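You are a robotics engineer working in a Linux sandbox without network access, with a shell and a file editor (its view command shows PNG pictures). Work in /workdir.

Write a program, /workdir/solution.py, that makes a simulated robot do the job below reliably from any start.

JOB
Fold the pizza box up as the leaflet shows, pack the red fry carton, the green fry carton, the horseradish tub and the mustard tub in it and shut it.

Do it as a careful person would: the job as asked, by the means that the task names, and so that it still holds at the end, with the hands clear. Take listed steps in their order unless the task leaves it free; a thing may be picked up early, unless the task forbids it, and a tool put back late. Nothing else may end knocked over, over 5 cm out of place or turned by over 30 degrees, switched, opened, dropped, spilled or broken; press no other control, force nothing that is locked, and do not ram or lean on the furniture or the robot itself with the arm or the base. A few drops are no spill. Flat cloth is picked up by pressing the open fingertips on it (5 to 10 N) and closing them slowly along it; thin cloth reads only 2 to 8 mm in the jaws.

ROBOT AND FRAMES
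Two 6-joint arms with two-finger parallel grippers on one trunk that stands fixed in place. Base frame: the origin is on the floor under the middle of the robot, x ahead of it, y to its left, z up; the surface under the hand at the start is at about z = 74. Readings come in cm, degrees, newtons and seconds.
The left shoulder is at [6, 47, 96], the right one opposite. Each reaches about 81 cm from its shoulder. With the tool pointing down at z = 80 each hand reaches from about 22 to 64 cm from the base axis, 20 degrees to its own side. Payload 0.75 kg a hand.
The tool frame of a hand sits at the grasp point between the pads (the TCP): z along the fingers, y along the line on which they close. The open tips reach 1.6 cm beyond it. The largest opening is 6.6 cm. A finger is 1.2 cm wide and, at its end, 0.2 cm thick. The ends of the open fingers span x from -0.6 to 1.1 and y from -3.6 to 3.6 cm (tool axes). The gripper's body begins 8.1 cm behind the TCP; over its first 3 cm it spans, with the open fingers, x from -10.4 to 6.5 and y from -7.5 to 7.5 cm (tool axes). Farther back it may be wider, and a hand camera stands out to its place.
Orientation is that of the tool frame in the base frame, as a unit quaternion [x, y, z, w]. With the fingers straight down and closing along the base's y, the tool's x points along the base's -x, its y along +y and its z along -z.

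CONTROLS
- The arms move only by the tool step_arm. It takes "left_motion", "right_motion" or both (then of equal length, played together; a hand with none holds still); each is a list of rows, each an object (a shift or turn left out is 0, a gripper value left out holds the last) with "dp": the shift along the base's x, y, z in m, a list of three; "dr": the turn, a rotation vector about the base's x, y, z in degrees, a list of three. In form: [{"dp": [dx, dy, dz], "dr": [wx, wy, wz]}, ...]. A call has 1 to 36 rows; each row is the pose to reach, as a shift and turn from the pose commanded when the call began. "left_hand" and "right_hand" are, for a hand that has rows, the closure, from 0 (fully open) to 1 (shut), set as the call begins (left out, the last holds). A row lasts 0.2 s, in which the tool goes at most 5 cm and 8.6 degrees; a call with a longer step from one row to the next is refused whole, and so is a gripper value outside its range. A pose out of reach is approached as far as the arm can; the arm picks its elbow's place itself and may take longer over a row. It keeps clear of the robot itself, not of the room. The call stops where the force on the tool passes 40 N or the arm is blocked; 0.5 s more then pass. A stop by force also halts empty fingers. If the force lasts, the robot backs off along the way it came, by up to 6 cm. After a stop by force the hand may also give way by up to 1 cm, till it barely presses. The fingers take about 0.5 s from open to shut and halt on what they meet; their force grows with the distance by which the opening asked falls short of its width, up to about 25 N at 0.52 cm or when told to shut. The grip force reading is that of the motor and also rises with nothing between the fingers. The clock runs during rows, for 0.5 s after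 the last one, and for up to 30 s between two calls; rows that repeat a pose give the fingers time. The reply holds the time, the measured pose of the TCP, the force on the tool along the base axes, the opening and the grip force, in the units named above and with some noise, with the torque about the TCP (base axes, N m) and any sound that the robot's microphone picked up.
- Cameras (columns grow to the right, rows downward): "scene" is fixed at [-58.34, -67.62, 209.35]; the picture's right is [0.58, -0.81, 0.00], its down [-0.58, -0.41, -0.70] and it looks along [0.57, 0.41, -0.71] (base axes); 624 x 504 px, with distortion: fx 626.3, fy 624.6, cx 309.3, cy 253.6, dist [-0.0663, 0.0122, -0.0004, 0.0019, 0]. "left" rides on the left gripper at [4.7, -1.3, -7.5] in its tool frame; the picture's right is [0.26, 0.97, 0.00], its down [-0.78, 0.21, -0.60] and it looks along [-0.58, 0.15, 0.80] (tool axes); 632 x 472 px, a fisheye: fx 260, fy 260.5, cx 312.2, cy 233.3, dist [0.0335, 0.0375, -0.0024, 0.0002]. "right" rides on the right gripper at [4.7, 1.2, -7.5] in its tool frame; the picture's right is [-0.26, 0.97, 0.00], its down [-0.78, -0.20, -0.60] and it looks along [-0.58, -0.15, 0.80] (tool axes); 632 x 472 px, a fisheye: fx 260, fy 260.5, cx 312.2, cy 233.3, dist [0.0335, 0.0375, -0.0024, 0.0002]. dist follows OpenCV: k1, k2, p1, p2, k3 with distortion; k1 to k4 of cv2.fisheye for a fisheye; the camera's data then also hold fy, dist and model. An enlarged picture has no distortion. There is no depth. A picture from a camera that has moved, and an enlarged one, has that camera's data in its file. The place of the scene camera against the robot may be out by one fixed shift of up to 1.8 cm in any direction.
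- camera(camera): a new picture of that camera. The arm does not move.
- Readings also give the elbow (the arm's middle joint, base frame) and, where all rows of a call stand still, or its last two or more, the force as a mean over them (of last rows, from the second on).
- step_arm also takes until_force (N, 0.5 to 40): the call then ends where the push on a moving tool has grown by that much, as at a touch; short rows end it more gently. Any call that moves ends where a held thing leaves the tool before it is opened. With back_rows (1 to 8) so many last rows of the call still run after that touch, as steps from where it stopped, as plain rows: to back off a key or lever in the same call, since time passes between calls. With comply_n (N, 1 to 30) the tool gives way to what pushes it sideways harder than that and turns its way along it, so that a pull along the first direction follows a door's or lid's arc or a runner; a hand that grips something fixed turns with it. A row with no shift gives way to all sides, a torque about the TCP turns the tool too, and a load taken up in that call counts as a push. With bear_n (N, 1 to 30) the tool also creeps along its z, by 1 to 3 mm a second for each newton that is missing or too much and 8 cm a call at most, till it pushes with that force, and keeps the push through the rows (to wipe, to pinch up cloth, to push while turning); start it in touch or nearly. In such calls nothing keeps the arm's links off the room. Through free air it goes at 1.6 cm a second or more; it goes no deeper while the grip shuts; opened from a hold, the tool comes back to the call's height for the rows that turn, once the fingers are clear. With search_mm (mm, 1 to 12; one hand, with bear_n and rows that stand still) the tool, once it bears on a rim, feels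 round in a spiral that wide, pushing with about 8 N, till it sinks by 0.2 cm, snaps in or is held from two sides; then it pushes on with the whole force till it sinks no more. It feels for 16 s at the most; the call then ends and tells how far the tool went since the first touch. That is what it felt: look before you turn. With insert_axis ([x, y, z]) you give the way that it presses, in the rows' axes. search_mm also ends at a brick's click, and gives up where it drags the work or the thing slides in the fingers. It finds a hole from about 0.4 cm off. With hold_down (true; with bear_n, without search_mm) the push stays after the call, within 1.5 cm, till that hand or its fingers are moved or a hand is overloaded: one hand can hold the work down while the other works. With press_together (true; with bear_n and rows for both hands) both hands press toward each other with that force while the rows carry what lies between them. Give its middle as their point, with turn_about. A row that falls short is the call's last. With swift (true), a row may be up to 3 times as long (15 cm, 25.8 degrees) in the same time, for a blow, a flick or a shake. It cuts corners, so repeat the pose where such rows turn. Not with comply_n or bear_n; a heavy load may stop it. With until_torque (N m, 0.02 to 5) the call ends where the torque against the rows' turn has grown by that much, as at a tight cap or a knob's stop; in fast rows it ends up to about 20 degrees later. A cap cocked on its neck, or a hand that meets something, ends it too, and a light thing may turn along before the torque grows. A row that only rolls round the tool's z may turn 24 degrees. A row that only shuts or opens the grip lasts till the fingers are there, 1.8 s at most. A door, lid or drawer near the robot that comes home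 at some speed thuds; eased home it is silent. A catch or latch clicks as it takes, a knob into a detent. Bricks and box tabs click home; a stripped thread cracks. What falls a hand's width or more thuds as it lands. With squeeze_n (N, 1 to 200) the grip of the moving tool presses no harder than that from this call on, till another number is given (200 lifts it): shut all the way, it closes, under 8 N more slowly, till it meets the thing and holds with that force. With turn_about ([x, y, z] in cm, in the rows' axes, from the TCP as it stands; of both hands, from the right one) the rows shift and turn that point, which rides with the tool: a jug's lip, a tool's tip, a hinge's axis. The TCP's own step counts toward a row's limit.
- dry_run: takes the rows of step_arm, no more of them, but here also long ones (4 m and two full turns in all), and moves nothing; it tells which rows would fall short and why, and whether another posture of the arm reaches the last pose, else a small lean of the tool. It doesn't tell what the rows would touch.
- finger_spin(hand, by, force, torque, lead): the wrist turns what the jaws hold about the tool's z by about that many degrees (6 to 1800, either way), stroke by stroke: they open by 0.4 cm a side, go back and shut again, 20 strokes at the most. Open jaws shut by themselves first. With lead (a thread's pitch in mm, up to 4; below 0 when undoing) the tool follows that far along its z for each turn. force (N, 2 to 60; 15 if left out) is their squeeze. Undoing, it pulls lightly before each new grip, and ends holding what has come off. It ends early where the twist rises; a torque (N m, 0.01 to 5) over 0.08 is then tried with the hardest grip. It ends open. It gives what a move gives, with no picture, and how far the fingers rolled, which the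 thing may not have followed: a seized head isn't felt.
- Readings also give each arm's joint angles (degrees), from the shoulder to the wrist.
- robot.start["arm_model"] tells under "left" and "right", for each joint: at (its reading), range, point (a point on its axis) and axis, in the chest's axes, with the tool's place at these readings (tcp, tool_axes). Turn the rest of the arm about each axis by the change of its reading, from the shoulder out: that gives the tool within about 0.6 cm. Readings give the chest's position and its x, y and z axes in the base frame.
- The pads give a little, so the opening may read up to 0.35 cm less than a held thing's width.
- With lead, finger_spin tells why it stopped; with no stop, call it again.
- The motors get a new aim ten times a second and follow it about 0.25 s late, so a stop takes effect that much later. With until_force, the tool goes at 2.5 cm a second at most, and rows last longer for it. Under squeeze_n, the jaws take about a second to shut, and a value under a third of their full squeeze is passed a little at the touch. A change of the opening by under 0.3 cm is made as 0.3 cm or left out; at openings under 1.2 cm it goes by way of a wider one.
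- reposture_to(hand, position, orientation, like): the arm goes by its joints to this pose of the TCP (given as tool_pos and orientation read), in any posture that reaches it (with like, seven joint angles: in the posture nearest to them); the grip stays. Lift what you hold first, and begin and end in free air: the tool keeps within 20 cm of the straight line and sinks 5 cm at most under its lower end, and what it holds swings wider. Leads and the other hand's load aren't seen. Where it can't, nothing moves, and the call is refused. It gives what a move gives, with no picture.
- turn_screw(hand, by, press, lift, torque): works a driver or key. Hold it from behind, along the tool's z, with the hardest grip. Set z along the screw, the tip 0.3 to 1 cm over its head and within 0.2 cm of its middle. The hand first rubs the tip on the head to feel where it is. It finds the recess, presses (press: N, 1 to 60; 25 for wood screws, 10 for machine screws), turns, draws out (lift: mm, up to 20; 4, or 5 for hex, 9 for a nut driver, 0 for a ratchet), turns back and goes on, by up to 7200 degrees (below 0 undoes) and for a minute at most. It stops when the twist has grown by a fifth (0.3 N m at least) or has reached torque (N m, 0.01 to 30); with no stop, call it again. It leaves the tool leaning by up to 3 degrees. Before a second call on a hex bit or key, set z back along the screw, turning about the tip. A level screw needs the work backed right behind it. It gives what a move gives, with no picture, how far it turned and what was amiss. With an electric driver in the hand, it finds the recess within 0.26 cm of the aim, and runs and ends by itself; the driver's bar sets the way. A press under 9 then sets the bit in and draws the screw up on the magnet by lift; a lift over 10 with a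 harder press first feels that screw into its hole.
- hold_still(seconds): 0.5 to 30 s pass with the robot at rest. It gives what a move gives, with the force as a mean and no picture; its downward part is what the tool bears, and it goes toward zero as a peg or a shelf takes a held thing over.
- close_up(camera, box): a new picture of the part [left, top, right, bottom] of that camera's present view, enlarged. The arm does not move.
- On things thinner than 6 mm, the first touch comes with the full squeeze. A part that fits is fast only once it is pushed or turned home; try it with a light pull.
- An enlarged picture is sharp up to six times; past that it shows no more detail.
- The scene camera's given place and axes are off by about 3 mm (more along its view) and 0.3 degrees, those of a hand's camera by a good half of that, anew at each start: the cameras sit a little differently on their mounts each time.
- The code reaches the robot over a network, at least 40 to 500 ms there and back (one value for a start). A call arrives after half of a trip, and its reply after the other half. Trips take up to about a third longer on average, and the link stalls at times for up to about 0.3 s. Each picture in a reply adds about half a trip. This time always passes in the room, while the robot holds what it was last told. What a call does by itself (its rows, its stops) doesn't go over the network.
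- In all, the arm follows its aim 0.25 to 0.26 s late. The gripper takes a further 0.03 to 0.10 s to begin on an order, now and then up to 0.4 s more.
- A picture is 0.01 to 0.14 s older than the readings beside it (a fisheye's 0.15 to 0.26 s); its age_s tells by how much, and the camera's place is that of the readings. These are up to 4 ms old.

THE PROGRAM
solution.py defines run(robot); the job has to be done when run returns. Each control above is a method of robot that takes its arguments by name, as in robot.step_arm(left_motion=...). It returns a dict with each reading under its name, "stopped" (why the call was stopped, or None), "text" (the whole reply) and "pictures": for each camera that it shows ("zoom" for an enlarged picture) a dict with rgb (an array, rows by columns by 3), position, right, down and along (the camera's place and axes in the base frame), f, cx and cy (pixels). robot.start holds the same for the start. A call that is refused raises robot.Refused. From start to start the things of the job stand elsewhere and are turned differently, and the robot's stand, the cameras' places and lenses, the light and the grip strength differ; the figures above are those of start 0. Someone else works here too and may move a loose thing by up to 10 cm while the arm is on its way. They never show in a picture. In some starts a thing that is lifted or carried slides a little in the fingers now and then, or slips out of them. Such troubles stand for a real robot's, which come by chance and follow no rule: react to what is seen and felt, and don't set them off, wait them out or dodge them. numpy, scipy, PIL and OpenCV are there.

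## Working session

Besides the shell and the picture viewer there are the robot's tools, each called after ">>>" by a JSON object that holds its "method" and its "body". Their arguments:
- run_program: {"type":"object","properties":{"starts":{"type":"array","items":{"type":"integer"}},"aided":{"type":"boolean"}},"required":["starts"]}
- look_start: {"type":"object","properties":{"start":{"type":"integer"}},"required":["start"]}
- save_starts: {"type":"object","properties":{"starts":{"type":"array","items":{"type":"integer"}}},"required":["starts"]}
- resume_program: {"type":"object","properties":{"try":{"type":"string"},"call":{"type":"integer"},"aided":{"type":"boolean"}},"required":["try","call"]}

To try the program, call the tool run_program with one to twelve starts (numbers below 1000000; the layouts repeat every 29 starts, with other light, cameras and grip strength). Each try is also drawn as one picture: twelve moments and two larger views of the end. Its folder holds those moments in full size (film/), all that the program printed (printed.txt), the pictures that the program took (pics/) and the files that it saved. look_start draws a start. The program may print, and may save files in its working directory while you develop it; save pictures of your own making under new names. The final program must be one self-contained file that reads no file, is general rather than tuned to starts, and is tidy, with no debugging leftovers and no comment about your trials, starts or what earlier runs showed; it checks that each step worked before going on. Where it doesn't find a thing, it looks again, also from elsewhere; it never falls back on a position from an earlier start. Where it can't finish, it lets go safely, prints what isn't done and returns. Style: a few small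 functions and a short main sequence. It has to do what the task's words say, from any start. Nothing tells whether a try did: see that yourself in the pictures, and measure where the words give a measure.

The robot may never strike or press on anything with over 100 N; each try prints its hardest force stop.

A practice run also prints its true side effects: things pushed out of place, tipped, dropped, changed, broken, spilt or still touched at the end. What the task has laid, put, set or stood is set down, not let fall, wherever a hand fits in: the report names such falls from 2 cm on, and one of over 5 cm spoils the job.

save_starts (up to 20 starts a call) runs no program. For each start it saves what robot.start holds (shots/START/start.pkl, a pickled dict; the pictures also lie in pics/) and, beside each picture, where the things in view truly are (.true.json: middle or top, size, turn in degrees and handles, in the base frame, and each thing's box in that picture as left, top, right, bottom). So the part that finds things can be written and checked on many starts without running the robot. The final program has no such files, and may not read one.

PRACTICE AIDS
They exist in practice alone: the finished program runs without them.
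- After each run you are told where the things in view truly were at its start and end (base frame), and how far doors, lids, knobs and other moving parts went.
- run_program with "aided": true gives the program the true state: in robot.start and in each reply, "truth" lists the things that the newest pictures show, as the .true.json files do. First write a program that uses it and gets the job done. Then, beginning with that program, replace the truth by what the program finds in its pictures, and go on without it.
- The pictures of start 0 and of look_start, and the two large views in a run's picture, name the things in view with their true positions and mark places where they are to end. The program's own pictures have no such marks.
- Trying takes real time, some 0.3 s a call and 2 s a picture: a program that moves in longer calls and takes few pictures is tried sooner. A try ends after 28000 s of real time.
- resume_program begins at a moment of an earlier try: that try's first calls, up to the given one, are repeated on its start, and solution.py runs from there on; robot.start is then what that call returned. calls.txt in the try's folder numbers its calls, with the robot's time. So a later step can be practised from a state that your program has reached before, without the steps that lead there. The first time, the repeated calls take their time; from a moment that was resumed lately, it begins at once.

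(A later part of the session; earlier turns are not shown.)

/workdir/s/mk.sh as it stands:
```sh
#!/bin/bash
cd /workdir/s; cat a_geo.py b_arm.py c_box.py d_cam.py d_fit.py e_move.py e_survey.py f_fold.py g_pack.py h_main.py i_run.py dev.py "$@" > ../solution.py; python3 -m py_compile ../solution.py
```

```bash
cd /workdir/s; cat e_move.py e_survey.py h_main.py i_run.py dev.py ../mk.sh
```

```text
# ---------------------------------------------------------------- choosing postures and getting there

PLATFORM = np.array([(17.5, y, z) for y in range(-56, 57, 3) for z in (79, 83)] + [(8, 0, z) for z in range(84, 140, 3)], float)


def clutter(rig, skip=None):
    return np.concatenate([rig.fixed] + [carry(T, TOPS[name]) for name, T in rig.items.items() if name != skip])


def around(rig, skip=None):
    return np.r_[rig.box.points() if rig.box else np.zeros((0, 3)), clutter(rig, skip)]


def room(rig, arm, q, things, width=None, first=0, alone=False):
    """The least distance of the arm's spheres, from the given one on, to table, things and the other arm."""
    own = arm.spheres(q, width)
    part = own[first:]
    least = min((part[:, 2] - part[:, 3]).min() - TABLE, (cdist(part[:, :3], np.r_[things, PLATFORM]) - part[:, 3:]).min())
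    if alone:
        return least
    other = rig.other(arm).spheres()
    return min(least, (cdist(own[:, :3], other[:, :3]) - own[:, 3:] - other[:, 3]).min() - 1)


def trial(arm, poses):
    """The joint readings at a row of poses, or None where the arm cannot follow it with ease."""
    readings = [arm.solve(poses[0], margin=5)]
    for A, B in zip(poses, poses[1:]):
        q, d = readings[-1], gap(A, B)
        n = 1 + int(np.linalg.norm(d[3:]) / 9)
        for k in range(1, n + 1):
            if q is not None:
                last, q = q, arm.solve(nudge(A, d * k / n), q, 5)
                if q is not None and np.abs(q - last).max() > 45:
                    return None
        readings.append(q)
    return None if readings[-1] is None else np.array(readings)


def choose(rig, arms, options, poses, things, cost=lambda *option: 0, alone=False):
    """The arm and option whose poses are in reach, with room around the hand, and at the least cost."""
    found = []
    for arm, option in product(arms, options):
        readings = trial(arm, poses(*option))
        if readings is not None:
            stretch = max(0, 50 - readings[:, 2].min()) / 10 + max(0, 25 - np.abs(readings[:, 4]).min()) / 5 \
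                + max(0, np.abs(readings[:, 5]).max() - 145) / 8
            found.append((cost(*option) + stretch + np.abs(readings[0] - arm.goal).max() / 200, arm, option, readings))
    best = None
    for price, arm, option, readings in sorted(found, key=lambda entry: entry[0]):
        if best is None or price < best[0]:
            least = min(room(rig, arm, q, things, OPEN, FINGERS, alone) for q in readings)
            price += 3 * max(0, 2 - least)
            if least > 0 and (best is None or price < best[0]):
                best = price, arm, option
    if best is None:
        raise Failed('no posture reaches the work')
    return best[1:]


def joint_path(arm, stops):
    path = []
    for a, b in zip(stops, stops[1:]):
        marks = [arm.tool(a + (b - a) * share) for share in np.linspace(0, 1, 7)]
        steps = np.array([gap(A, B) for A, B in zip(marks, marks[1:])])
        n = int(np.ceil(6 * max(np.linalg.norm(steps[:, :3], axis=1).max() / 3.5, np.linalg.norm(steps[:, 3:], axis=1).max() / 7.2, 0.01)))
        path += [a + (b - a) * k / n for k in range(1, n + 1)]
    return path


def travel(rig, arm, T, grip=None):
    """Goes through free air to T, lifting or drawing in on the way as far as is needed."""
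    if arm.adrift:
        rig.resume(arm)
    here, there = arm.tool(arm.goal), arm.solve(T)
    if there is None:
        raise Failed(f'the {arm.name} arm cannot reach {T[:3, 3].round()}')
    width, things = max(arm.width, grip or 0), around(rig)
    wanted = min(2.5, room(rig, arm, arm.goal, things, width), room(rig, arm, there, things, width)) - 0.3
    best = None
    for up, over, inward in sorted(product((0, 4, 9, 16), (0, 4, 9, 16), (0, 10, 20)), key=sum):
        stops = [arm.solve(shifted(A, Z * lift + inward * unit((arm.shoulder - A[:3, 3]) * (1, 1, 0))), near)
                 for A, lift, near in ((here, up, arm.goal), (T, over, there))]
        if all(q is not None for q in stops):
            path = joint_path(arm, [arm.goal, *stops, there])
            least = min(room(rig, arm, q, things, width) for q in path)
            if best is None or least > best[0]:
                best = least, path
            if least > wanted:
                break
    if best is None or best[0] < min(0, wanted):
        raise Failed(f'the {arm.name} arm has no free way')
    if not rig.play({arm: [(q, np.zeros(3)) for q in best[1]]}, {arm: grip} if width == grip else {}):
        raise Failed(f'the {arm.name} arm was stopped on its way')
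    if grip is not None and grip < width:
        rig.move(arm, [T], grip=grip)


def approach(rig, arm, hover, grip, look=None, far=np.inf):
    """Goes to a pose over the work, looks at the work from there and corrects the pose, unless it proves too far off."""
    for _ in range(4):
        travel(rig, arm, hover(), grip)
        look() if look else observe(rig, eyes=[arm])
        off = np.linalg.norm(gap(arm.tool(arm.goal), hover())[:3])
        if off > far:
            return False
        if off < 1:
            rig.settle(arm, hover())
            return True
    raise Failed('the work does not stay in its place')


def lift_off(rig, *arms):
    rig.play({arm: arm.plan([shifted(arm.tool(), height * Z) for height in (0.3, 3)]) for arm in arms})


def park(rig, arm, ahead=27, aside=38):
    T = pose((ahead, -aside * arm.sign, TABLE + 22), np.diag([-1.0, 1, -1]))
    if np.linalg.norm(gap(arm.tool(arm.goal), T)) > 5:
        travel(rig, arm, T, OPEN)


def withdraw(rig):
    """Opens both hands, draws them back from what they touch and parks them."""
    rig.held = None
    for arm in rig.arms:
        T = arm.tool()
        for shift in (3 * Z - 5 * T[:3, 2], 3 * Z, -3 * T[:3, 2]):
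            with suppress(Failed, rig.robot.Refused):
                rig.move(arm, [T, T, T, shifted(T, shift)], speed=1.5, grip=OPEN, squeeze_n=200)
                break
    for arm in 2 * rig.arms:
        with suppress(Failed, rig.robot.Refused):
            park(rig, arm)


# ---------------------------------------------------------------- finding everything

LEAFLET = np.array([(x - 1.5, y, min(2.2 * x, 4.5 * (20 - x))) for x in np.arange(0, 20, 0.8) for y in range(-21, 22, 2)])


def find_blank(rig, views):
    """Searches for the flat blank either way round and keeps the one whose outline the views bear out."""
    image, outlines, found = plan_view(views, 'box', grid()), [np.array(panel[3]) for panel in PANELS.values()], []
    for first in (-90, 90):
        rig.box, rig.scene_error, rig.arms[0].error, rig.arms[1].error = (
            Box(search(image, grid(), outlines, range(first, first + 180, 6))[1]), np.zeros(6), np.zeros(15), np.zeros(15))
        share = fit(rig, views, (4, 3, 2, 1.2, 0.7, 0.4), (3, 3, 6), arms=1, scene=1).mean()
        found.append((share, rig.box, rig.scene_error, rig.arms[0].error, rig.arms[1].error))
    share, rig.box, rig.scene_error, rig.arms[0].error, rig.arms[1].error = max(found, key=lambda entry: entry[0])
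    return share > 0.6


def calibrate(rig, views):
    """Looks at the blank from several postures, to learn how arms and cameras differ from their readings."""
    x, y = min(rig.box.place[0] - 6, 38), carry(rig.box.floor, 8 * Y)[1]
    for ahead, aside, up, tilt, yaw in ((0, 17, 12, 0, 65), (1, 15, 10, 30, 0), (3, 18, 11, 0, 100)):
        for arm in rig.arms:
            axes = turn(arm.sign * np.array([tilt, 0, yaw])) @ np.diag([-1.0, 1, -1])
            across = np.clip(y + 2 - arm.sign * aside - arm.shoulder[1], -43, 43)
            travel(rig, arm, pose((x + ahead, arm.shoulder[1] + across, TABLE + up), axes))
            rig.wait(0.5)
            views.append(hand_view(rig, arm))
    views += overview(rig)
    views.append(close_view(rig, rig.box.points(), 3))
    return fit(rig, views, (2, 1.2, 0.7, 0.4, 0.3), (1, 1, 2), arms=1, scene=1)


def overview(rig, lookout=(27, 38)):
    """Views of the whole table, with the hands out of the way."""
    for arm in rig.arms:
        park(rig, arm, *lookout)
    halves = [close_view(rig, grid((52, 25 * s), (25, 25), 10).reshape(-1, 3), 12) for s in SIGNS]
    return halves + [hand_view(rig, arm) for arm in rig.arms]


def find(rig, name, views, *area):
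    """Notes where a thing is, if the views show it in the given area."""
    kind, was = KINDS[name], rig.items.get(name, np.eye(4))
    score, (x, y, yaw) = spot(views, name, grid(*area, height=kind.height))
    found = score > kind.score * (1 if len(views) == 1 else 1.27)
    if found:
        yaw0 = np.degrees(np.arctan2(was[1, 0], was[0, 0]))
        inside = np.abs(carry(inv(rig.box.floor), (x, y, TABLE))[:2]).max() < 9
        rig.items[name] = standing(x, y, yaw0 + ((yaw - yaw0 + 90) % 180 - 90) * (kind is CARTON), CARD * inside)
    say('find', name, round(score, 2), np.array([x, y, yaw]))
    return found


def find_anywhere(rig, name):
    for lookout in ((27, 38), (40, 45), (38, 18)):
        if find(rig, name, overview(rig, lookout)):
            return
    raise Failed(f'the {name} is not to be seen')


def locate(rig, name, arm):
    """Looks for a thing from the hand that is over it, and further afield if it is not there."""
    views, middle = [hand_view(rig, arm)], rig.items[name][:2, 3]
    if not find(rig, name, views, middle, (10, 10), 0.2):
        views.append(close_view(rig, rig.items[name][None, :3, 3], 20))
        if not find(rig, name, views, middle, (20, 20), 0.4):
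            find_anywhere(rig, name)


def chart(rig, views):
    """Notes the table's near edge, and all else that stands about as points to keep clear of."""
    points = grid(step=1)
    table, pale = (plan_view(views, name, points) for name in ('table', 'pale'))
    blank, things = (cKDTree(known[:, :2]).query(points[..., :2])[0] for known in (rig.box.points(), clutter(rig)))
    unknown = (blank > 1.5) & (things > 3.5)
    rows = np.array([row[35:-15][clear[35:-15]].mean() for row, clear in zip(table[:30], unknown)])
    rig.edge = points[np.argmax(rows[4:] + rows[3:-1] - rows[1:-3] - rows[:-4]) + 2, 0, 0] - 0.5
    taken = (cv2.blur(table, (3, 3)) < -0.5) & unknown & (points[..., 0] > rig.edge + 2)
    foot = np.array(both([(1.5, -21), (1.5, 21)]))
    leaflet = carry(standing(*search(pale, points, [foot], range(-24, 25, 2), (points[..., 0] > 50) & (np.abs(points[..., 1]) < 30))[1]), LEAFLET)
    rig.fixed = np.r_[leaflet, points[taken & (cv2.blur(pale, (3, 3)) < 0.3)][::2] + 3 * Z]
    rig.barred = np.r_[leaflet, points[taken | (points[..., 0] < rig.edge + 1)]][:, :2]


def survey(rig):
    views = [View(rig, rig.scene)] + [View(rig, rig.robot.start['pictures'][arm.name], arm) for arm in rig.arms]
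    for _ in range(3):
        if find_blank(rig, views):
            shares = calibrate(rig, views)
            say('shares', shares, [a.error for a in rig.arms], rig.scene_error, rig.box.place)
            if np.median(shares) > 0.6:
                break
        views = overview(rig)
    else:
        raise Failed('the flat box is not to be seen')
    for arm in rig.arms:
        arm.learnt = arm.error
    for name in KINDS:
        if not find(rig, name, views):
            find_anywhere(rig, name)
    chart(rig, views)


# ---------------------------------------------------------------- the job

def ensure(rig, step, *arguments):
    """Does a step until it is seen or felt to have worked."""
    trouble = 'it did not come right'
    for _ in range(5):
        try:
            done = step(rig, *arguments)
            tell(rig, 'DONE' if done else 'NOT DONE', step.__name__, arguments[-1])
            if done:
                return
        except (Failed, rig.robot.Refused) as error:
            trouble = error
            tell(rig, 'TROUBLE', repr(error)[:150], traced(error))
            withdraw(rig)
            observe(rig, eyes=rig.arms)
    raise Failed(trouble)


def steps(rig):
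    """The leaflet's folds in their order, the packing and the shutting."""
    front, back = rig.front, rig.other(rig.front)
    return [*[(clear_away, name) for name in KINDS],
            *[(raise_side, front, ('side', s)) for s in (-front.sign, front.sign)],
            *[(fold_ear, front, ('front ear', s)) for s in (-front.sign, front.sign)],
            (raise_front, front, 'front'), (roll_front, front, 'inner'),
            *[(push_ear, back, ('back ear', s)) for s in (back.sign, -back.sign)],
            (raise_lid, back, 'back'),
            *[(fold_wing, back, ('wing', s)) for s in (back.sign, -back.sign)],
            (fold_flap, back, 'flap'),
            *[(pack, name) for name in KINDS],
            (shut, back, 'lid')]


def run(robot):
    rig, left = Rig(robot), None
    try:
        survey(rig)
        rig.front, rig.station = nearer(rig, rig.box.floor @ pose(-40 * Y)), stations(rig)[0]
        left = steps(rig)
        while left:
            ensure(rig, *left[0])
            left.pop(0)
    except (Failed, robot.Refused) as error:
        print(f'Stopped: {error}. Not done:', ', '.join(f'{step[0].__name__} {step[-1]}' for step in left) if left else 'the whole job')
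    withdraw(rig)
import pickle, os, time
np.set_printoptions(precision=2,suppress=True,linewidth=200)
NAMES={'front':'front wall','top':'wall top','inner':'inner wall','back':'back wall','lid':'lid','flap':'lid flap'}
for _s,_w in ((1,'right'),(-1,'left')):
    NAMES['side',_s]=_w+' side'; NAMES['wing',_s]=_w+' lid wing'; NAMES['front ear',_s]=_w+' front ear'; NAMES['back ear',_s]=_w+' back ear'
SHORT={k:(k if isinstance(k,str) else {'side':'S','wing':'W','front ear':'FE','back ear':'BE'}[k[0]]+'+-'[k[1]<0]) for k in NAMES}
TRUST=False
def say(*a):
    with open('res.txt','a') as f: print(*a,file=f)
class Spy:
    def __init__(s,robot,truth=None,n=0):
        s.r=robot; s.start=robot.start; s.Refused=robot.Refused; s.truth=truth or {}; s.n=n; s.k=0; s.see(robot.start)
    def see(s,r):
        s.fresh={t['name'].replace('pizza box ',''):t for t in r.get('truth',[])}; s.truth.update(s.fresh)
        for k,p in r.get('pictures',{}).items(): p['file']='%03d_%s'%(s.n*(r is not s.start),k); p['k']=s.k; s.k+=r is not s.start
        if 'clock' in r: s.clock=r['clock']
        if r.get('stopped'): say('STOP',r['stopped'][:110])
        for l in r.get('text','').split('\n'):
            if any(w in l for w in ('sound','click','thud','heard','short','crack')): say('TEXT',l[:200])
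        return r
    def __getattr__(s,k):
        def f(**kw):
            s.n+=1; return s.see(getattr(s.r,k)(**kw))
        return f
def truebox(rig):
    t=rig.robot.truth; b=t['pizza box']
    return Box((*b['centre'][:2],b['yaw']),{k:t[v]['now'] for k,v in NAMES.items() if v in t})
def trueitem(rig,name):
    t=rig.robot.truth[name]; was=rig.items.get(name,np.eye(4)); y0=np.degrees(np.arctan2(was[1,0],was[0,0]))
    return standing(*t['centre'][:2],y0+((t['yaw']-y0)%180-90)*(KINDS[name] is CARTON),t['foot_top_z'][0]-TABLE)
_was={}
def tell(rig,tag,*more):
    if 'pizza box' not in rig.robot.truth: return say(f"[{rig.robot.n} {rig.robot.clock:.0f}s]",tag,*more)
    b=rig.robot.truth['pizza box']; a=truebox(rig).angles
    say(f"[{rig.robot.n} {rig.robot.clock:.0f}s]",tag,*more,'|',*b['centre'],b['yaw'],b['tilt'] or '',*[f"{SHORT[k]}={v:.0f}" for k,v in a.items() if abs(v-_was.get(k,0))>1.5]); _was.update({k:v for k,v in a.items() if abs(v-_was.get(k,0))>1.5})
def tip(arm,H,off=0): return carry(inv(H),carry(arm.tool(),(0.27,off,1.6)))
def state(rig):
    d={k:v for k,v in rig.__dict__.items() if k not in ('robot','arms','box','greys','held','scene','front')}
    d['items']=dict(d['items'])
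    return dict(front=rig.front and rig.front.name,rig=d,arms=[dict(a.__dict__) for a in rig.arms],box=rig.box and (rig.box.place,rig.box.angles),greys={k and k.name:v for k,v in rig.greys.items()},
        held=rig.held and (rig.held[0].name,*rig.held[1:]),scene={**rig.scene,'rgb':rig.scene['rgb'].shape},truth=dict(rig.robot.truth),n=rig.robot.n)
def restore(S,robot=None):
    rig=Rig.__new__(Rig); rig.tried=[]; rig.__dict__.update(S['rig']); rig.items=dict(rig.items); rig.robot=robot; rig.arms=[Arm.__new__(Arm),Arm.__new__(Arm)]
    for a,d in zip(rig.arms,S['arms']): a.__dict__.update(d)
    by={None:None,**{a.name:a for a in rig.arms}}
    rig.box=S['box'] and Box(*S['box']); rig.greys={by[k]:v for k,v in S['greys'].items()}; rig.held=S['held'] and (by[S['held'][0]],*S['held'][1:])
    rig.front=by[S.get('front')]
    rig.scene={**S['scene'],'rgb':np.zeros(S['scene']['rgb'],np.uint8)}
    return rig
def record(rig,kind,views=(),**k):
    with open('rec.pkl','ab') as f: pickle.dump(dict(kind=kind,views=[v.meta for v in views],**k),f)
def save(rig,tag):
    record(rig,'state',tag=tag,state=state(rig))
def records(run):
    out=[]
    with open(f'/workdir/runs/{run}/rec.pkl','rb') as f:
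        while f.peek(1): out.append(pickle.load(f))
    return out
def load(robot,run,n):
    S=[r['state'] for r in records(run) if r['kind'] in ('state','track') and r['state']['n']==n][-1]
    rig=restore(S,Spy(robot,S['truth'],n))
    if 'left_tool_pos' in robot.start: rig.note(robot.start)
    return rig
_view=View.__init__
def _init(s,rig,picture,arm=None):
    _view(s,rig,picture,arm); s.meta=dict(picture={k:v for k,v in picture.items() if k!='rgb'},arm=arm and arm.name,arms=[(a.q.copy(),a.width) for a in rig.arms])
View.__init__=_init
_track,_find,_fit,_chart,_ensure=track,find,fit,chart,ensure
def aided(rig): return rig.robot is not None and 'pizza box' in rig.robot.truth
def traced(e):
    import traceback; return [(x.name,x.lineno) for x in traceback.extract_tb(e.__traceback__)][1:]
def track(rig,views,expect,sure):
    S=state(rig)
    if aided(rig): rig.wait(0.5)
    fresh=dict(rig.robot.fresh); record(rig,'track',views,state=S,expect=expect,sure=sure,truth=fresh)
    share=_track(rig,views,expect,sure); box=rig.box
    if 'pizza box' in fresh:
        t=truebox(rig); d=box.place-t.place; d[2]=(d[2]+180)%360-180
        bad=[f"{SHORT[k]} {v:.0f}/{t.angles[k]:.0f}" for k,v in box.angles.items() if NAMES[k] in fresh and abs(v-t.angles[k])>(7 if k in expect or k in ('back','lid') else 14)]
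        if bad or np.abs(d/(.4,.4,1.5)).max()>1 or share<.7: say('  seen off',rig.robot.n,d,'%.2f'%share,*bad)
    elif expect or share<.7: say('  seen',box.place,'%.2f'%share,*[f"{SHORT[k]}={box.angles[k]:.0f}" for k in expect])
def find(rig,name,views,*area):
    S=state(rig); ok=_find(rig,name,views,*area)
    if aided(rig) and len(views)<6: rig.wait(0.5)
    record(rig,'find',views,state=S,name=name,area=area,truth=dict(rig.robot.truth),fresh=name in rig.robot.fresh)
    if aided(rig) and name in rig.robot.truth:
        T=trueitem(rig,name); t=rig.robot.truth[name]
        say('   true',t['centre'],t['tilt'] or '','in box',carry(inv(truebox(rig).floor),T[:3,3]),'off',gap(T,rig.items[name])[[0,1,5]] if ok else None,'' if name in rig.robot.fresh else 'stale')
        if TRUST: rig.items[name]=T; return True
    return ok
def chart(rig,views):
    record(rig,'chart',views,state=state(rig)); rig.edge=20; _chart(rig,views)
def ensure(rig,step,*a):
    save(rig,step.__name__); say('--',rig.robot.n,step.__name__,a[-1]); _ensure(rig,step,*a)
_note=Rig.note
def _logged(rig,reply):
    _note(rig,reply)
    if isinstance(rig.robot,Spy):
        with open('log.txt','a') as f: print(rig.robot.n,reply.get('clock'),*[f"{a.name[0]} {a.tool()[:3,3]} e{gap(a.tool(a.goal),a.tool()).round(1)} F{a.force.round()} w{a.width} |" for a in rig.arms],reply.get('stopped') or '',file=f)
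    return reply
Rig.note=_logged
def finish(robot,run,n,first):
    rig=load(robot,run,n)
    for step in steps(rig)[first:]: ensure(rig,*step)
    withdraw(rig)
def peek(rig,arm):
    p=close_view(rig,rig.box.points(),8).picture; rig.look(arm.name); rig.wait(0.5); tell(rig,'peek',p['k'],arm.force.round())
main=job=run
def run(robot):
    try: main(Spy(robot))
    except Exception as e:
        import traceback; say('ERROR',repr(e)[:200],[(x.name,x.lineno) for x in traceback.extract_tb(e.__traceback__)][1:])
#!/bin/bash
cd /workdir; cat my/cam.py my/flat.py my/arm.py my/body.py "$@" > solution.py
```

```bash
cd /workdir/s; cat f_fold.py
```

```text
# ---------------------------------------------------------------- holding and sliding

def release(rig):
    if rig.held:
        lift_off(rig, rig.held[0])
        rig.held = None


def hold(rig, arm, spot, away, press, coming=({},), bearings=range(0, 360, 15)):
    """Presses the box down at a spot, the hand as far towards away (box axes) as can be and clear of the coming folds."""
    def at(bearing, lean, flip, height=0.0):
        return rig.box.floor @ leaning(np.add(spot, height * Z), bearing, lean, flip)

    def cost(bearing, lean, flip):
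        return lean / 15 - (carry(inv(rig.box.floor) @ at(bearing, lean, flip), PALM[:, :3]) @ away - PALM[:, 3]).min() / 2

    if rig.held and rig.held[:2] == (arm, spot) and arm.push.any():
        return
    release(rig)
    drag(rig, 1.8)
    things = np.concatenate([clutter(rig)] + [rig.box.bent(angles).points() for angles in coming])
    _, option = choose(rig, [arm], list(product(bearings, (15, 25, 35, 45, 55), SIGNS)), lambda *o: [at(*o), at(*o, 7)], things, cost, alone=True)
    say('hold', option)
    if room(rig, arm, arm.solve(at(*option, 2.1)), things, OPEN, FINGERS) < 0.5:
        park(rig, rig.other(arm))
    approach(rig, arm, lambda: at(*option, 2.1), OPEN)
    rig.move(arm, [at(*option, 0.5), (at(*option), -Z * press)], speed=1)
    rig.held = arm, spot, away, press, coming, bearings


def steady(rig):
    """A stop of either arm takes the push off the holding hand; this puts it back."""
    if rig.held:
        hold(rig, *rig.held)


def slide(rig, spots, where, goal, width, press, look=None):
    """Slides a thing over the table to the frame goal, each of the given arms pressing on one of its spots."""
    def at(spot, bearing, lean, flip, share=0.0, height=0.0):
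        return nudge(where(), gap(where(), goal) * share) @ leaning(spot + height * Z, bearing, lean, flip)

    def way(option):
        pull = at(*option, 1)[:3, 3] - at(*option)[:3, 3]
        pull = 0.4 * press * pull / max(1, np.linalg.norm(pull)) - press * Z
        return [at(*option, 0, 1.3), at(*option, 0, 0.5)] + [(at(*option), -press * Z * k / 3) for k in (1, 2, 3)] + [
            (at(*option, share), pull) for share in np.linspace(0, 1, count)]

    chosen = {}
    for arm in spots:
        options = product(spots[arm], range(0, 360, 15), (0, 15, 30) if width == OPEN else (20, 30, 38, 45, 50), SIGNS)
        _, chosen[arm] = choose(rig, [arm], list(options), lambda *o: [at(*o, 0, 3), at(*o), at(*o, 1), at(*o, 1, 3)], around(rig),
                                lambda spot, bearing, lean, flip: lean / 10 + np.linalg.norm(spot - spots[arm][0]) / 8, alone=True)
        say('slide', arm.name, chosen[arm])
        if not approach(rig, arm, lambda: at(*chosen[arm], 0, 2.1), width, look, 1.8):
            return False
    count = 3 + int(max(np.linalg.norm(gap(at(*option), at(*option, 1))[:3]) for option in chosen.values()))
    rig.play({arm: arm.plan(way(option), 9, 20) for arm, option in chosen.items()}, rest=2)
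    lift_off(rig, *chosen)
    return True


def drag(rig, slack=1.2):
    """Brings the box to its station; while the lid lies flat, a second hand on it turns the box as well."""
    flat, front = max(rig.box.angles['side', s] for s in SIGNS) < 10, rig.front
    spots = {front: [y * Y + 0.4 * Z for y in ((-4, 2, -12, -18) if flat else (0, 4, -3, -5))
                     if cdist(carry(rig.box.floor, [y * Y]), clutter(rig)).min() > 4]}
    if rig.box.angles['back'] < 10:
        spots[rig.other(front)] = [y * Y + 0.4 * Z for y in (27, 30, 22)]
    for slack in (slack, 1.2, 1.5, 1.8, 1.8, 1.8, 1.8):
        goal = standing(*rig.station[:2], rig.station[2] if len(spots) > 1 else rig.box.place[2])
        off = gap(rig.box.floor, goal)
        if not spots[front] or np.linalg.norm(off[:3]) < slack and abs(off[5]) < 3 * slack:
            return
        release(rig)
        park(rig, rig.other(front))
        if slide(rig, spots, lambda: rig.box.floor, goal, OPEN, 8):
            rig.box = Box(rig.box.place + 0.85 * off[[0, 1, 5]], rig.box.angles)
            observe(rig, eyes=list(spots))
            tell(rig, 'dragged')
    raise Failed('the box does not slide')


# ---------------------------------------------------------------- folding

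def prying(H, inset, flip, tilt, level, width=OPEN, height=CARD / 2):
    return astride(H, np.array([-inset, 0, height]), level, -width / 2, flip, tilt)


def pry(rig, arm, name, length, lifted, inset, along, flip, tilt):
    """Lifts a flat panel: one fingertip bears on the card behind its crease, the other takes the edge, and the hand rocks back."""
    for level in (88, 88, 87.3, 88.7) * 2:
        def at(*more):
            return prying(rig.box.crease(name, along), inset, flip, tilt, *more)

        def rocking(rise, width, press):
            return at(level + rise, width), along_axes(rig.box.crease(name), (-3, 0, -press))

        approach(rig, arm, lambda: at(level, OPEN, 1.5), OPEN)
        held = rig.move(arm, [at(level, OPEN, 0.5), (at(level), -19 * Z)], speed=1)
        held = held and rig.move(arm, [rocking(0, length + inset - 0.15, 19)], grip=length - 1.2, squeeze_n=11, rest=6)
        tell(rig, 'taken', arm.width)
        for rises in ((1, 2, 4, 6, 8, 10, 12, 15, 18, 21), range(24, 43, 3)):
            press = 18 if rises[0] == 1 or np.linalg.norm(arm.force) < 27 else 11
            held = held and rig.move(arm, [rocking(rise, arm.width, press) for rise in rises]) and arm.width > length - 1.0
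        if held:
            rig.move(arm, [rocking(rise, arm.width, 7) for rise in (38, 33, 28)])
            rig.move(arm, [at(level + 24, OPEN, 0.6), at(level, OPEN, 0.7), at(level, OPEN, 3)], grip=OPEN, squeeze_n=200)
        else:
            rig.move(arm, [shifted(arm.tool(), 3 * Z)], grip=OPEN, squeeze_n=200)
        observe(rig, lifted if held else {}, [arm], 0)
        steady(rig)
        tell(rig, 'pried', held)
        if held:
            return
    raise Failed('a panel would not come off the table')


def raise_side(rig, arm, name):
    """Pries a side wall off the table and pushes it so far over that it springs back to upright."""
    inset, s = 6 - WALL, name[1]
    hold(rig, rig.other(arm), (-2.2 * s, 5.5, 0.4), Y, 15, [{('side', 1): 90, ('side', -1): 90}])

    def at(along, flip, tilt, tip):
        return astride(rig.box.crease(name, along), tip, np.interp(tip[2], (0, 3), (88.5, 90)), OPEN / 2, flip, tilt)

    def poses(along, flip, tilt):
        return [prying(rig.box.crease(name, along), inset, flip, tilt, level) for level in (130, 88.5)] + [at(along, flip, tilt, arc(WALL, a)) for a in (90, 150)]

    def pushing(angle):
        tip = arc(WALL, angle) - (0.06, 0, 1.3 - angle / 200) if angle < 90 else arc(WALL - 0.8, angle) + arc(CARD / 2, angle - 90)
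        across = np.interp(angle, (20, 90, 130), (2, 4, 6))
        inward = 1 + across * np.tan(np.radians(60 - angle)) if angle < 60 else 0
        return at(*option, tip), along_axes(rig.box.crease(name), arc(across, angle + 90) - arc(inward, angle))

    _, option = choose(rig, [arm], list(product((-3 * s, -5 * s, -7 * s), SIGNS, range(-25, 26, 5))), poses, around(rig),
                       lambda along, flip, tilt: abs(tilt) / 5 + abs(along) / 2)
    say('panel', name, option)
    if rig.box.angles[name] < 12:
        pry(rig, arm, name, WALL, {name: 22}, inset, *option)
    travel(rig, arm, at(*option, np.array([WALL + 0.4, 0, 2.8])), OPEN)
    rig.settle(arm, at(*option, np.array([WALL + 0.4, 0, 2.8])))
    rig.move(arm, [at(*option, np.array([WALL + 0.3, 0, 0.4]))], speed=1)
    if rig.move(arm, [pushing(angle) for angle in np.linspace(19, 150, 20)], speed=1, rest=1):
        rig.insist(arm, -Z)
        tell(rig, 'top', arm.force.round(), arm.push)
        rig.wait(15)
    rig.move(arm, [at(*option, arc(WALL - 0.7, angle)) for angle in np.linspace(130, 75, 5)] + [at(*option, np.array([1.5, 0, 7]))], speed=1.5)
    if observe(rig, {name: 88}, [arm]).angles[name] < 65:
        return False
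    observe(rig, {(ear, s): -20 for ear in ('front ear', 'back ear')}, [arm], 0)
    return True


def fold_ear(rig, arm, name):
    """Takes a front ear from above and turns it so far that it springs back square to its wall."""
    hold(rig, rig.other(arm), (0, 5.5, 0.4), Y, 15)
    side = PANELS[name][0]
    end = np.sign(rig.box.bent({side: 90}).crease(name)[2, 1])

    def at(flip, angle, box=None):
        H = (box or rig.box.bent({side: 90})).crease(name, 3.2 * end)
        return slanting(H, arc(3.4, angle), angle, 0, end, flip)

    def over():
        return pose(at(flip, rig.box.angles[name], rig.box)[:3, 3], at(flip, 20)[:3, :3])

    _, (flip,) = choose(rig, [arm], [(1,), (-1,)], lambda flip: [at(flip, a) for a in (20, 60, 100, 157)], around(rig))
    approach(rig, arm, lambda: shifted(over(), 3 * Z), 4.5)
    rig.move(arm, [over(), at(flip, 20)], speed=1.5)
    rig.move(arm, [at(flip, 20)], grip=0, squeeze_n=10, rest=5)
    rig.move(arm, [at(flip, a) for a in np.linspace(20, 157, 24)[1:]], spin=6.5, rest=6)
    rig.wait(5)
    pinched = arm.width > 0.1
    tell(rig, 'ear top', arm.width)
    rig.move(arm, [at(flip, a) for a in np.linspace(157, 90, 12)[1:]], spin=6.5)
    rig.move(arm, [shifted(at(flip, 90), up * Z) for up in (0, 0, 0, 4)], grip=2.5, squeeze_n=200)
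    return observe(rig, {name: 89 if pinched else 20}, [arm], 0 if pinched else ANY).angles[name] > 65


def rolled(front, fold, radius=3.5):
    """A point on the inner wall's outer face and the way to push it, in the front crease's frame, for a fold of up to 180 over the wall's top."""
    box = Box((0, 0, 0), {'front': front, 'top': min(fold, 90), 'inner': max(0, fold - 90)})
    tip = arc(radius, box.angles['inner']) + arc(CARD / 2, box.angles['inner'] - 90)
    return carry(inv(box.crease('front')) @ box.crease('inner'), tip), arc(1, front + fold + 90)


def raise_front(rig, arm, name):
    """Pries the front's end off the table, gets under it and pushes the wall up and its top over."""
    hold(rig, rig.other(arm), (0, 5.5, 0.4), Y, 15)
    way = [(np.array([11.9, 0, 3]), 0 * Z, 85), (np.array([11.8, 0, 0.1]), 0 * Z, 65), (np.array([9.9, 0, 0.1]), 0 * Z, 58)]
    way += [(*rolled(front, 22, np.interp(front, (20, 70), (3.5, 2))), max(58, front)) for front in np.linspace(20, 90, 8)]
    way += [(*rolled(90, fold, 2), 90) for fold in np.linspace(22, 95, 6)[1:]]

    def poses(flip, tilt):
        return [astride(rig.box.crease(name), tip, elevation, OPEN / 2, flip, tilt) for tip, _, elevation in way]

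    _, option = choose(rig, [arm], list(product(SIGNS, range(-20, 21, 10))), lambda *o: poses(*o)[::2], around(rig), lambda flip, tilt: abs(tilt) / 10)
    say('sweep', option)
    if rig.box.frames['inner'][2, 2] > np.cos(np.radians(12)):
        pry(rig, arm, 'top', 5.89, {'inner': 14}, 0.2, 0, *option)
    first, *path = poses(*option)
    travel(rig, arm, first, OPEN)
    rig.settle(arm, first)
    pushes = [along_axes(rig.box.crease(name), (2 if k < 10 else 8) * push) for k, (_, push, _) in enumerate(way[1:])]
    rig.move(arm, list(zip(path, pushes)), speed=1.2, rest=6)
    tell(rig, 'sweep', arm.force.round())
    rig.move(arm, path[:9:-1] + [shifted(path[10], 3 * Z)], speed=1.5)
    return observe(rig, {name: 47, 'top': 39, 'inner': 16}, [arm]).angles[name] > 30


def roll_front(rig, arm, name):
    """Folds the inner wall down between the fingers, squeezes the double wall and draws it down till the tabs click."""
    hold(rig, rig.other(arm), (0, 5.5, 0.4), Y, 15)

    def at(flip, tip, width, push=0, elevation=90):
        return astride(rig.box.crease('front'), np.array(tip, float), elevation, -width / 2, flip), -push * Z

    _, (flip,) = choose(rig, [arm], [(1,), (-1,)], lambda flip: [at(flip, tip, OPEN)[0] for tip in ((5, 0, 8), (-4, 0, 6), (-4, 0, 1))], clutter(rig))
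    def raising():
        if rig.box.angles['top'] + rig.box.angles['inner'] < 88:
            return [at(flip, rolled(50, 50)[0] + 3 * X, OPEN)] + [at(flip, rolled(a, a)[0], OPEN, 3 * (a > 70), 105 - 0.3 * a) for a in np.linspace(50, 90, 6)]
        return [at(flip, tip + arc(OPEN, 145), OPEN, 0, 55) for tip in (arc(10, 43), arc(3.8, 30), arc(3.8, 60), arc(3.8, 88))]

    approach(rig, arm, lambda: raising()[0][0], OPEN)
    folded = (rig.move(arm, raising()[1:], speed=1.5)
              and rig.move(arm, [at(flip, rolled(90, 100)[0], 4.6, 3, 78)], grip=4.6, speed=0.5)
              and rig.move(arm, [at(flip, (-3.9, 0, 3), 4.4, 5)], speed=0.7))
    if folded:
        rig.move(arm, [at(flip, (-1.6, 0, 0.6), 2, 8), at(flip, (-0.8, 0, 0.8), 1, 3)], speed=0.6, grip=0, squeeze_n=14, rest=2)
    tell(rig, 'closed', arm.width, arm.force.round())
    rig.clicks = 0
    for squeeze in (9, 13, 17):
        if not 0.5 < arm.width < 3.5:
            break
        for push in (0, -5, 5, -5, 0):
            rig.move(arm, [at(flip, (-arm.width, 0, 1), arm.width + 0.15, push)], grip=0, squeeze_n=200, rest=2)
            tell(rig, 'squeezed', arm.width, arm.force.round())
            if arm.width < 0.95:
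                break
        for push in range(16, 45, 7):
            if not rig.clicks and arm.width > 0.5 and arm.force[2] < 28 and arm.tool()[2, 3] > TABLE + 2:
                rig.move(arm, [at(flip, (-0.85, 0, 0.5), 1, push)], grip=0, squeeze_n=squeeze, rest=1)
                tell(rig, 'pushed', push, arm.width, arm.force.round())
        rig.move(arm, [at(flip, (-0.85, 0, 0.5), 1)])
        if rig.clicks:
            break
        rig.move(arm, [at(flip, (-1.2, 0, 1.2), 1.7)], grip=1.7, squeeze_n=200, rest=1)
    T = at(flip, (-0.85, 0, 0.8), 1)[0] if rig.clicks else arm.tool()
    rig.move(arm, [T, T, T, shifted(T, 7 * Z)], grip=4 if rig.clicks else OPEN, squeeze_n=200)
    if rig.clicks:
        locked = {'front': 89.5, 'top': 81.5, 'inner': 98, **{(part, s): 90 for part in ('side', 'front ear') for s in SIGNS}}
        rig.box = rig.box.bent(locked)
    observe(rig, {} if rig.clicks else {'front': 54, 'top': 50, 'inner': 50}, [arm])
    return rig.clicks > 0


def push_ear(rig, arm, name):
    """Pushes a back ear round with the shut fingers, far enough that it stays square to its wall."""
    hold(rig, rig.other(arm), (0, -1, 0.4), -Y, 15)
    start = rig.box.angles[name] - 22

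    def at(bearing, lean, flip, angle):
        H = rig.box.crease(name, 4.3 * np.sign(rig.box.crease(name)[2, 1]))
        T, normal = leaning(carry(H, arc(4, angle)), bearing, lean, flip), along_axes(H, arc(1, angle + 90))
        thickness = CARD / 2 + np.abs(normal @ T[:3, :3]) @ (0.6, 0.35, 0.7)
        return shifted(T, 0.8 * T[:3, 2] - thickness * normal), 2 * normal * (angle > start)

    _, option = choose(rig, [arm], list(product(range(0, 360, 30), (0, 10, 20, 30, 40, 50), SIGNS)), lambda *o: [at(*o, a)[0] for a in (start, 60, 157)],
                       around(rig), lambda bearing, lean, flip: lean / 12)
    say('ear', option)
    approach(rig, arm, lambda: shifted(at(*option, start)[0], 2.5 * Z), 0)
    rig.move(arm, [at(*option, a) for a in np.linspace(start, 157, 16)], speed=1.2, rest=20)
    tell(rig, 'ear top')
    rig.move(arm, [at(*option, a)[0] for a in (135, 112, 90, 70)] + [shifted(at(*option, 70)[0], 3 * Z)], speed=1.5)
    return observe(rig, {name: 96}, [arm]).angles[name] > 65


def raise_lid(rig, arm, name):
    """Pries the flap off the table, gets under the lid and pushes the back wall up."""
    hold(rig, rig.other(arm), (0, -1, 0.4), -Y, 15)
    way = [(np.array([28.9, 0, 3]), 85), (np.array([28.6, 0, 0.5]), 65), (np.array([26.0, 0, 0.5]), 50)]
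    way += [(arc(25.7, angle), 50) for angle in (*np.linspace(5, 104, 12), 90, 75, 60)] + [(arc(30, 52), 50)]

    def poses(flip, tilt):
        return [astride(rig.box.crease(name), tip, elevation, OPEN / 2, flip, tilt) for tip, elevation in way]

    if rig.box.frames['flap'][2, 2] > np.cos(np.radians(12)):
        _, option = choose(rig, [arm], list(product((0, -3, 3), SIGNS, range(-20, 21, 10))),
                           lambda along, *o: [prying(rig.box.crease('flap', along), 1.3, *o, level) for level in (130, 88.5)],
                           around(rig), lambda along, flip, tilt: abs(along) / 2 + abs(tilt) / 10)
        say('lid pry', option)
        pry(rig, arm, 'flap', 4.51, {'flap': 23}, 1.3, *option)
    _, option = choose(rig, [arm], list(product(SIGNS, range(-40, 41, 10))), lambda *o: poses(*o)[::2], clutter(rig), lambda flip, tilt: abs(tilt) / 10)
    say('lid sweep', option)
    first, *path = poses(*option)
    travel(rig, arm, first, OPEN)
    rig.settle(arm, first)
    rig.move(arm, path[:14], speed=1.5)
    rig.wait(10)
    rig.move(arm, path[14:])
    return observe(rig, {name: 34}, [arm]).frames['lid'][2, 2] < np.cos(np.radians(20))


def bend(rig, arm, name, alongs, end, tilts, top):
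    """Takes a panel that stands free by its faces and rolls it round its crease; tells whether it stayed in the jaws."""
    start = rig.box.angles[name]

    def at(flip, tilt, along, angle, out=0.0):
        return slanting(rig.box.crease(name), arc(3 - tilt / 150, angle, along), angle, tilt, end, flip, 0, out)

    _, option = choose(rig, [arm], list(product(SIGNS, tilts, alongs)), lambda *o: [at(*o, start, 4)] + [at(*o, a) for a in np.linspace(start, top, 4)],
                       clutter(rig), lambda flip, tilt, along: abs(tilt - tilts[0]) / 10 + abs(along - alongs[0]) / 3)
    say('bend', name, option)
    approach(rig, arm, lambda: at(*option, start, 4), OPEN)
    rig.move(arm, [at(*option, start)], speed=1.5)
    rig.move(arm, [at(*option, start)], grip=0, squeeze_n=200, rest=2)
    tell(rig, 'pinched', arm.width)
    rig.move(arm, [at(*option, a) for a in np.linspace(start, top, 20)[1:]], spin=7, rest=15)
    tell(rig, 'rolled', arm.width, arm.force.round())
    pinched = arm.width > 0.1
    rig.move(arm, [at(*option, a) for a in np.linspace(top, 75, 8)[1:]], spin=7)
    rig.move(arm, [at(*option, 75, out) for out in (0, 0, 0, 4.5)], grip=2.5)
    return pinched


def crimp(rig, arm, name):
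    """Bites a bent wing flat against the lid, so that it stays square when it is let go; tells whether both were in the jaws."""
    def at(flip, tilt, angle, width, inset, lift=2.0, out=0.0):
        return slanting(rig.box.crease(name, 6 * name[1]), np.array([-inset, 0, lift]), angle, -tilt, name[1], flip, width / 2, out)

    def poses(*option):
        return [at(*option, *stop) for stop in ((135, 5.4, 1.3, -1.7, 6), (135, 5.4, 1.3, -1.7), (135, 5.4, 1.4, -0.5), (157, 3.7, 3.3, -0.5))]

    _, option = choose(rig, [arm], list(product(SIGNS, (25, 15, 5, 0))), poses, np.r_[clutter(rig), carry(rig.box.frames['flap'], SHEETS['flap'])],
                       lambda flip, tilt: max(0, tilt - (5 if flip == name[1] else 15)) / 5 + 2 * rig.tried.count((name, (flip, tilt))))
    rig.tried.append((name, option))
    say('crimp', name, option)
    approach(rig, arm, lambda: at(*option, 135, 5.4, 1.3, -1.7, 6), 5.4)
    rig.move(arm, [at(*option, 135, 5.4, 1.3, -1.7), at(*option, 135, 5.4, 1.4)], speed=1.5)
    for angle, width, inset in ((145, 4.6, 2.3), (155, 3.8, 3.4)):
        rig.move(arm, [at(*option, angle, width, inset)], grip=width, speed=0.6, rest=1)
        tell(rig, 'biting')
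    rig.move(arm, [at(*option, 167, 1, 3.4)], grip=0, speed=0.4, rest=15)
    tell(rig, 'shut', arm.width, arm.force.round())
    bitten = 0.35 < arm.width < 1.3
    rig.move(arm, [at(*option, 155, OPEN, 2.3, -0.8, out) for out in (0, 0, 6)], grip=OPEN, speed=1.5)
    return bitten


def fold_wing(rig, arm, name):
    hold(rig, rig.other(arm), (0, 5, 0.4), -0.3 * Y, 20)
    if rig.box.angles[name] < 55:
        felt = bend(rig, arm, name, (4.6 * name[1],), name[1], (20, 10, 30, 0), 128)
        observe(rig, {name: 70 if felt else 30, 'flap': 0}, [arm], 0 if felt else ANY)
        steady(rig)
        tell(rig, 'bent')
    if rig.box.angles[name] < 55:
        return False
    felt = crimp(rig, arm, name)
    return observe(rig, {name: 98 if felt else 70}, [arm], 28).angles[name] > 85


def fold_flap(rig, arm, name):
    """The flap is left springy: pressing on the front wall, it is what keeps the box shut."""
    hold(rig, rig.other(arm), (0, -1, 0.4), -Y, 15)
    felt = bend(rig, arm, name, (0, -2 * arm.sign, -4 * arm.sign), -arm.sign, (70, 80, 75, 65, 60, 90), 116)
    return observe(rig, {name: 64 if felt else 20}, [arm], 0 if felt else ANY).angles[name] > 50


def lid_way(back, lid):
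    """Fingertip, elevation, its offset and the grip for the stops that take the lid from the given angles down onto the box.
    A fresh lid crease is stiff and carries the back wall up with it; once it has been bent, the wall is raised by itself."""
    def on_lid(back, lid, radius, off=0.3, width=OPEN):
        tip = arc(5.31, back) + arc(radius, back + lid) + arc(off, back + lid - 90)
        return tip, max(25, np.degrees(np.arcsin(np.clip(-tip[0] / OPEN, 0, 1)))), -width / 2, width

    if lid < 15:
        way = [on_lid(back, lid, 20, 5, 0), on_lid(back, lid, 16.5, 2.5, 0)]
        way += [on_lid(angle, lid, radius, 0.8, 0) for angle, radius in np.linspace((back, 16.5), (70, 13), 5)]
        way += [on_lid(70, 0, 8, 0.8, 0), on_lid(76, 0, 10), on_lid(76, 0, 5.9)] + [on_lid(90, angle, 5.9) for angle in (0, 12, 25, 35)]
    else:
        way = [(np.array([x, 0, z]), 45, 0, 0) for x, z in ((13, 3), (9, 0.6), (4.3, 0.6))]
        way += [(arc(4.4, angle) + arc(0.4, angle - 90), 45, 0, 0) for angle in range(30, 91, 20)]
        way += [(arc(4.4, 89), 37, width / 2, width) for width in (1.5, 3.2, 4.9)]
    return way + [on_lid(90, angle, 5.9) for angle in (45, 58, 72, 83, 89, 94)]


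def lower_lid(rig, arm):
    """Pushes the lid over with one finger while the other comes to back the box; gives the poses that go on to shut it."""
    way = lid_way(rig.box.angles['back'], rig.box.angles['lid'])

    def poses(flip, tilt):
        return [astride(rig.box.crease('back'), *stop[:3], flip, tilt) for stop in way]

    _, option = choose(rig, [arm], list(product(SIGNS, range(-40, 41, 10))), poses, clutter(rig), lambda flip, tilt: abs(tilt) / 10)
    say('shut', option)
    approach(rig, arm, lambda: poses(*option)[0], 0)
    path = poses(*option)
    for T, stop in zip(path[1:-4], way[1:]):
        if not rig.move(arm, [T], speed=1.2, grip=stop[3], rest=1):
            raise Failed('the lid does not come over')
        tell(rig, 'lid', arm.force.round(), rig.other(arm).force.round())
    return path[-4:]


def shut(rig, arm, name):
    """Lowers the lid with one hand while the other tucks the flap in behind the front wall."""
    helper = rig.other(arm)
    hold(rig, helper, (0, -9.55, 5.6), 0 * Y, 10, [{'back': 90, name: angle} for angle in (35, 45, 55, 65)], [270])
    low, lower, deeper, home = lower_lid(rig, arm)
    rig.held = None
    rig.move(helper, [shifted(helper.tool(), along_axes(rig.box.floor, shift)) for shift in ((0, 0, 0.6), (0, -6, 2))])
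    rig.move(arm, [low], speed=0.5, rest=1)
    rig.box = rig.box.bent({'back': 90})
    box = observe(rig, {name: 67}, [helper], 0)
    tell(rig, 'let go')
    hinge = np.array([-19.3, 0, 5.31])
    fold, touch = carry(inv(box.crease('front')) @ box.crease('flap'), [0 * X, arc(3.7, box.angles['flap'])])
    slope = np.degrees(np.arctan2(*(fold - hinge)[::-2])) - 10
    stops = [touch + (2, 0, 0.7), touch + (0.5, 0, 0.2)]
    stops += [hinge + arc(*polar) for polar in ((17, slope), (17, 4), (17.1, 1.2), (17.9, 2.2), (20, 4), (25, 9))]

    def tucking(flip, tilt):
        return [astride(box.crease('front'), tip, 25, 0, flip, tilt) for tip in stops]

    _, option = choose(rig, [helper], list(product(SIGNS, range(-40, 41, 10))), tucking, clutter(rig), lambda flip, tilt: abs(tilt) / 10)
    say('tuck', option)
    first, *tuck = tucking(*option)
    travel(rig, helper, first, 0)
    rig.settle(helper, first)
    rig.move(helper, tuck[:2], speed=0.5, rest=2)
    tell(rig, 'tucking', helper.force.round())
    rig.play({helper: helper.plan(tuck[2:4], 0.5), arm: arm.plan([lower], 0.15)}, rest=2)
    tell(rig, 'tucking', helper.force.round())
    rig.play({helper: helper.plan(tuck[4:5], 0.2), arm: arm.plan([(deeper, -3 * Z)], 0.2)}, rest=2)
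    tell(rig, 'tucking', helper.force.round())
    rig.move(helper, tuck[5:], speed=1)
    rig.move(arm, [(home, -8 * Z)], speed=0.4, rest=25)
    tell(rig, 'tucking', helper.force.round())
    rig.move(arm, [shifted(home, along_axes(box.floor, shift)) for shift in ((0, 0.3, 0.5), (0, 8, 16))])
    park(rig, arm)
    park(rig, helper)
    rig.box = rig.box.bent({'flap': 86})
    box = observe(rig, {'back': 88, name: 93}, rig.arms)
    if box.angles['back'] + box.angles[name] > 173:
        return True
    observe(rig, {'back': 52, name: 54, 'flap': 45}, rig.arms)
    return False
```

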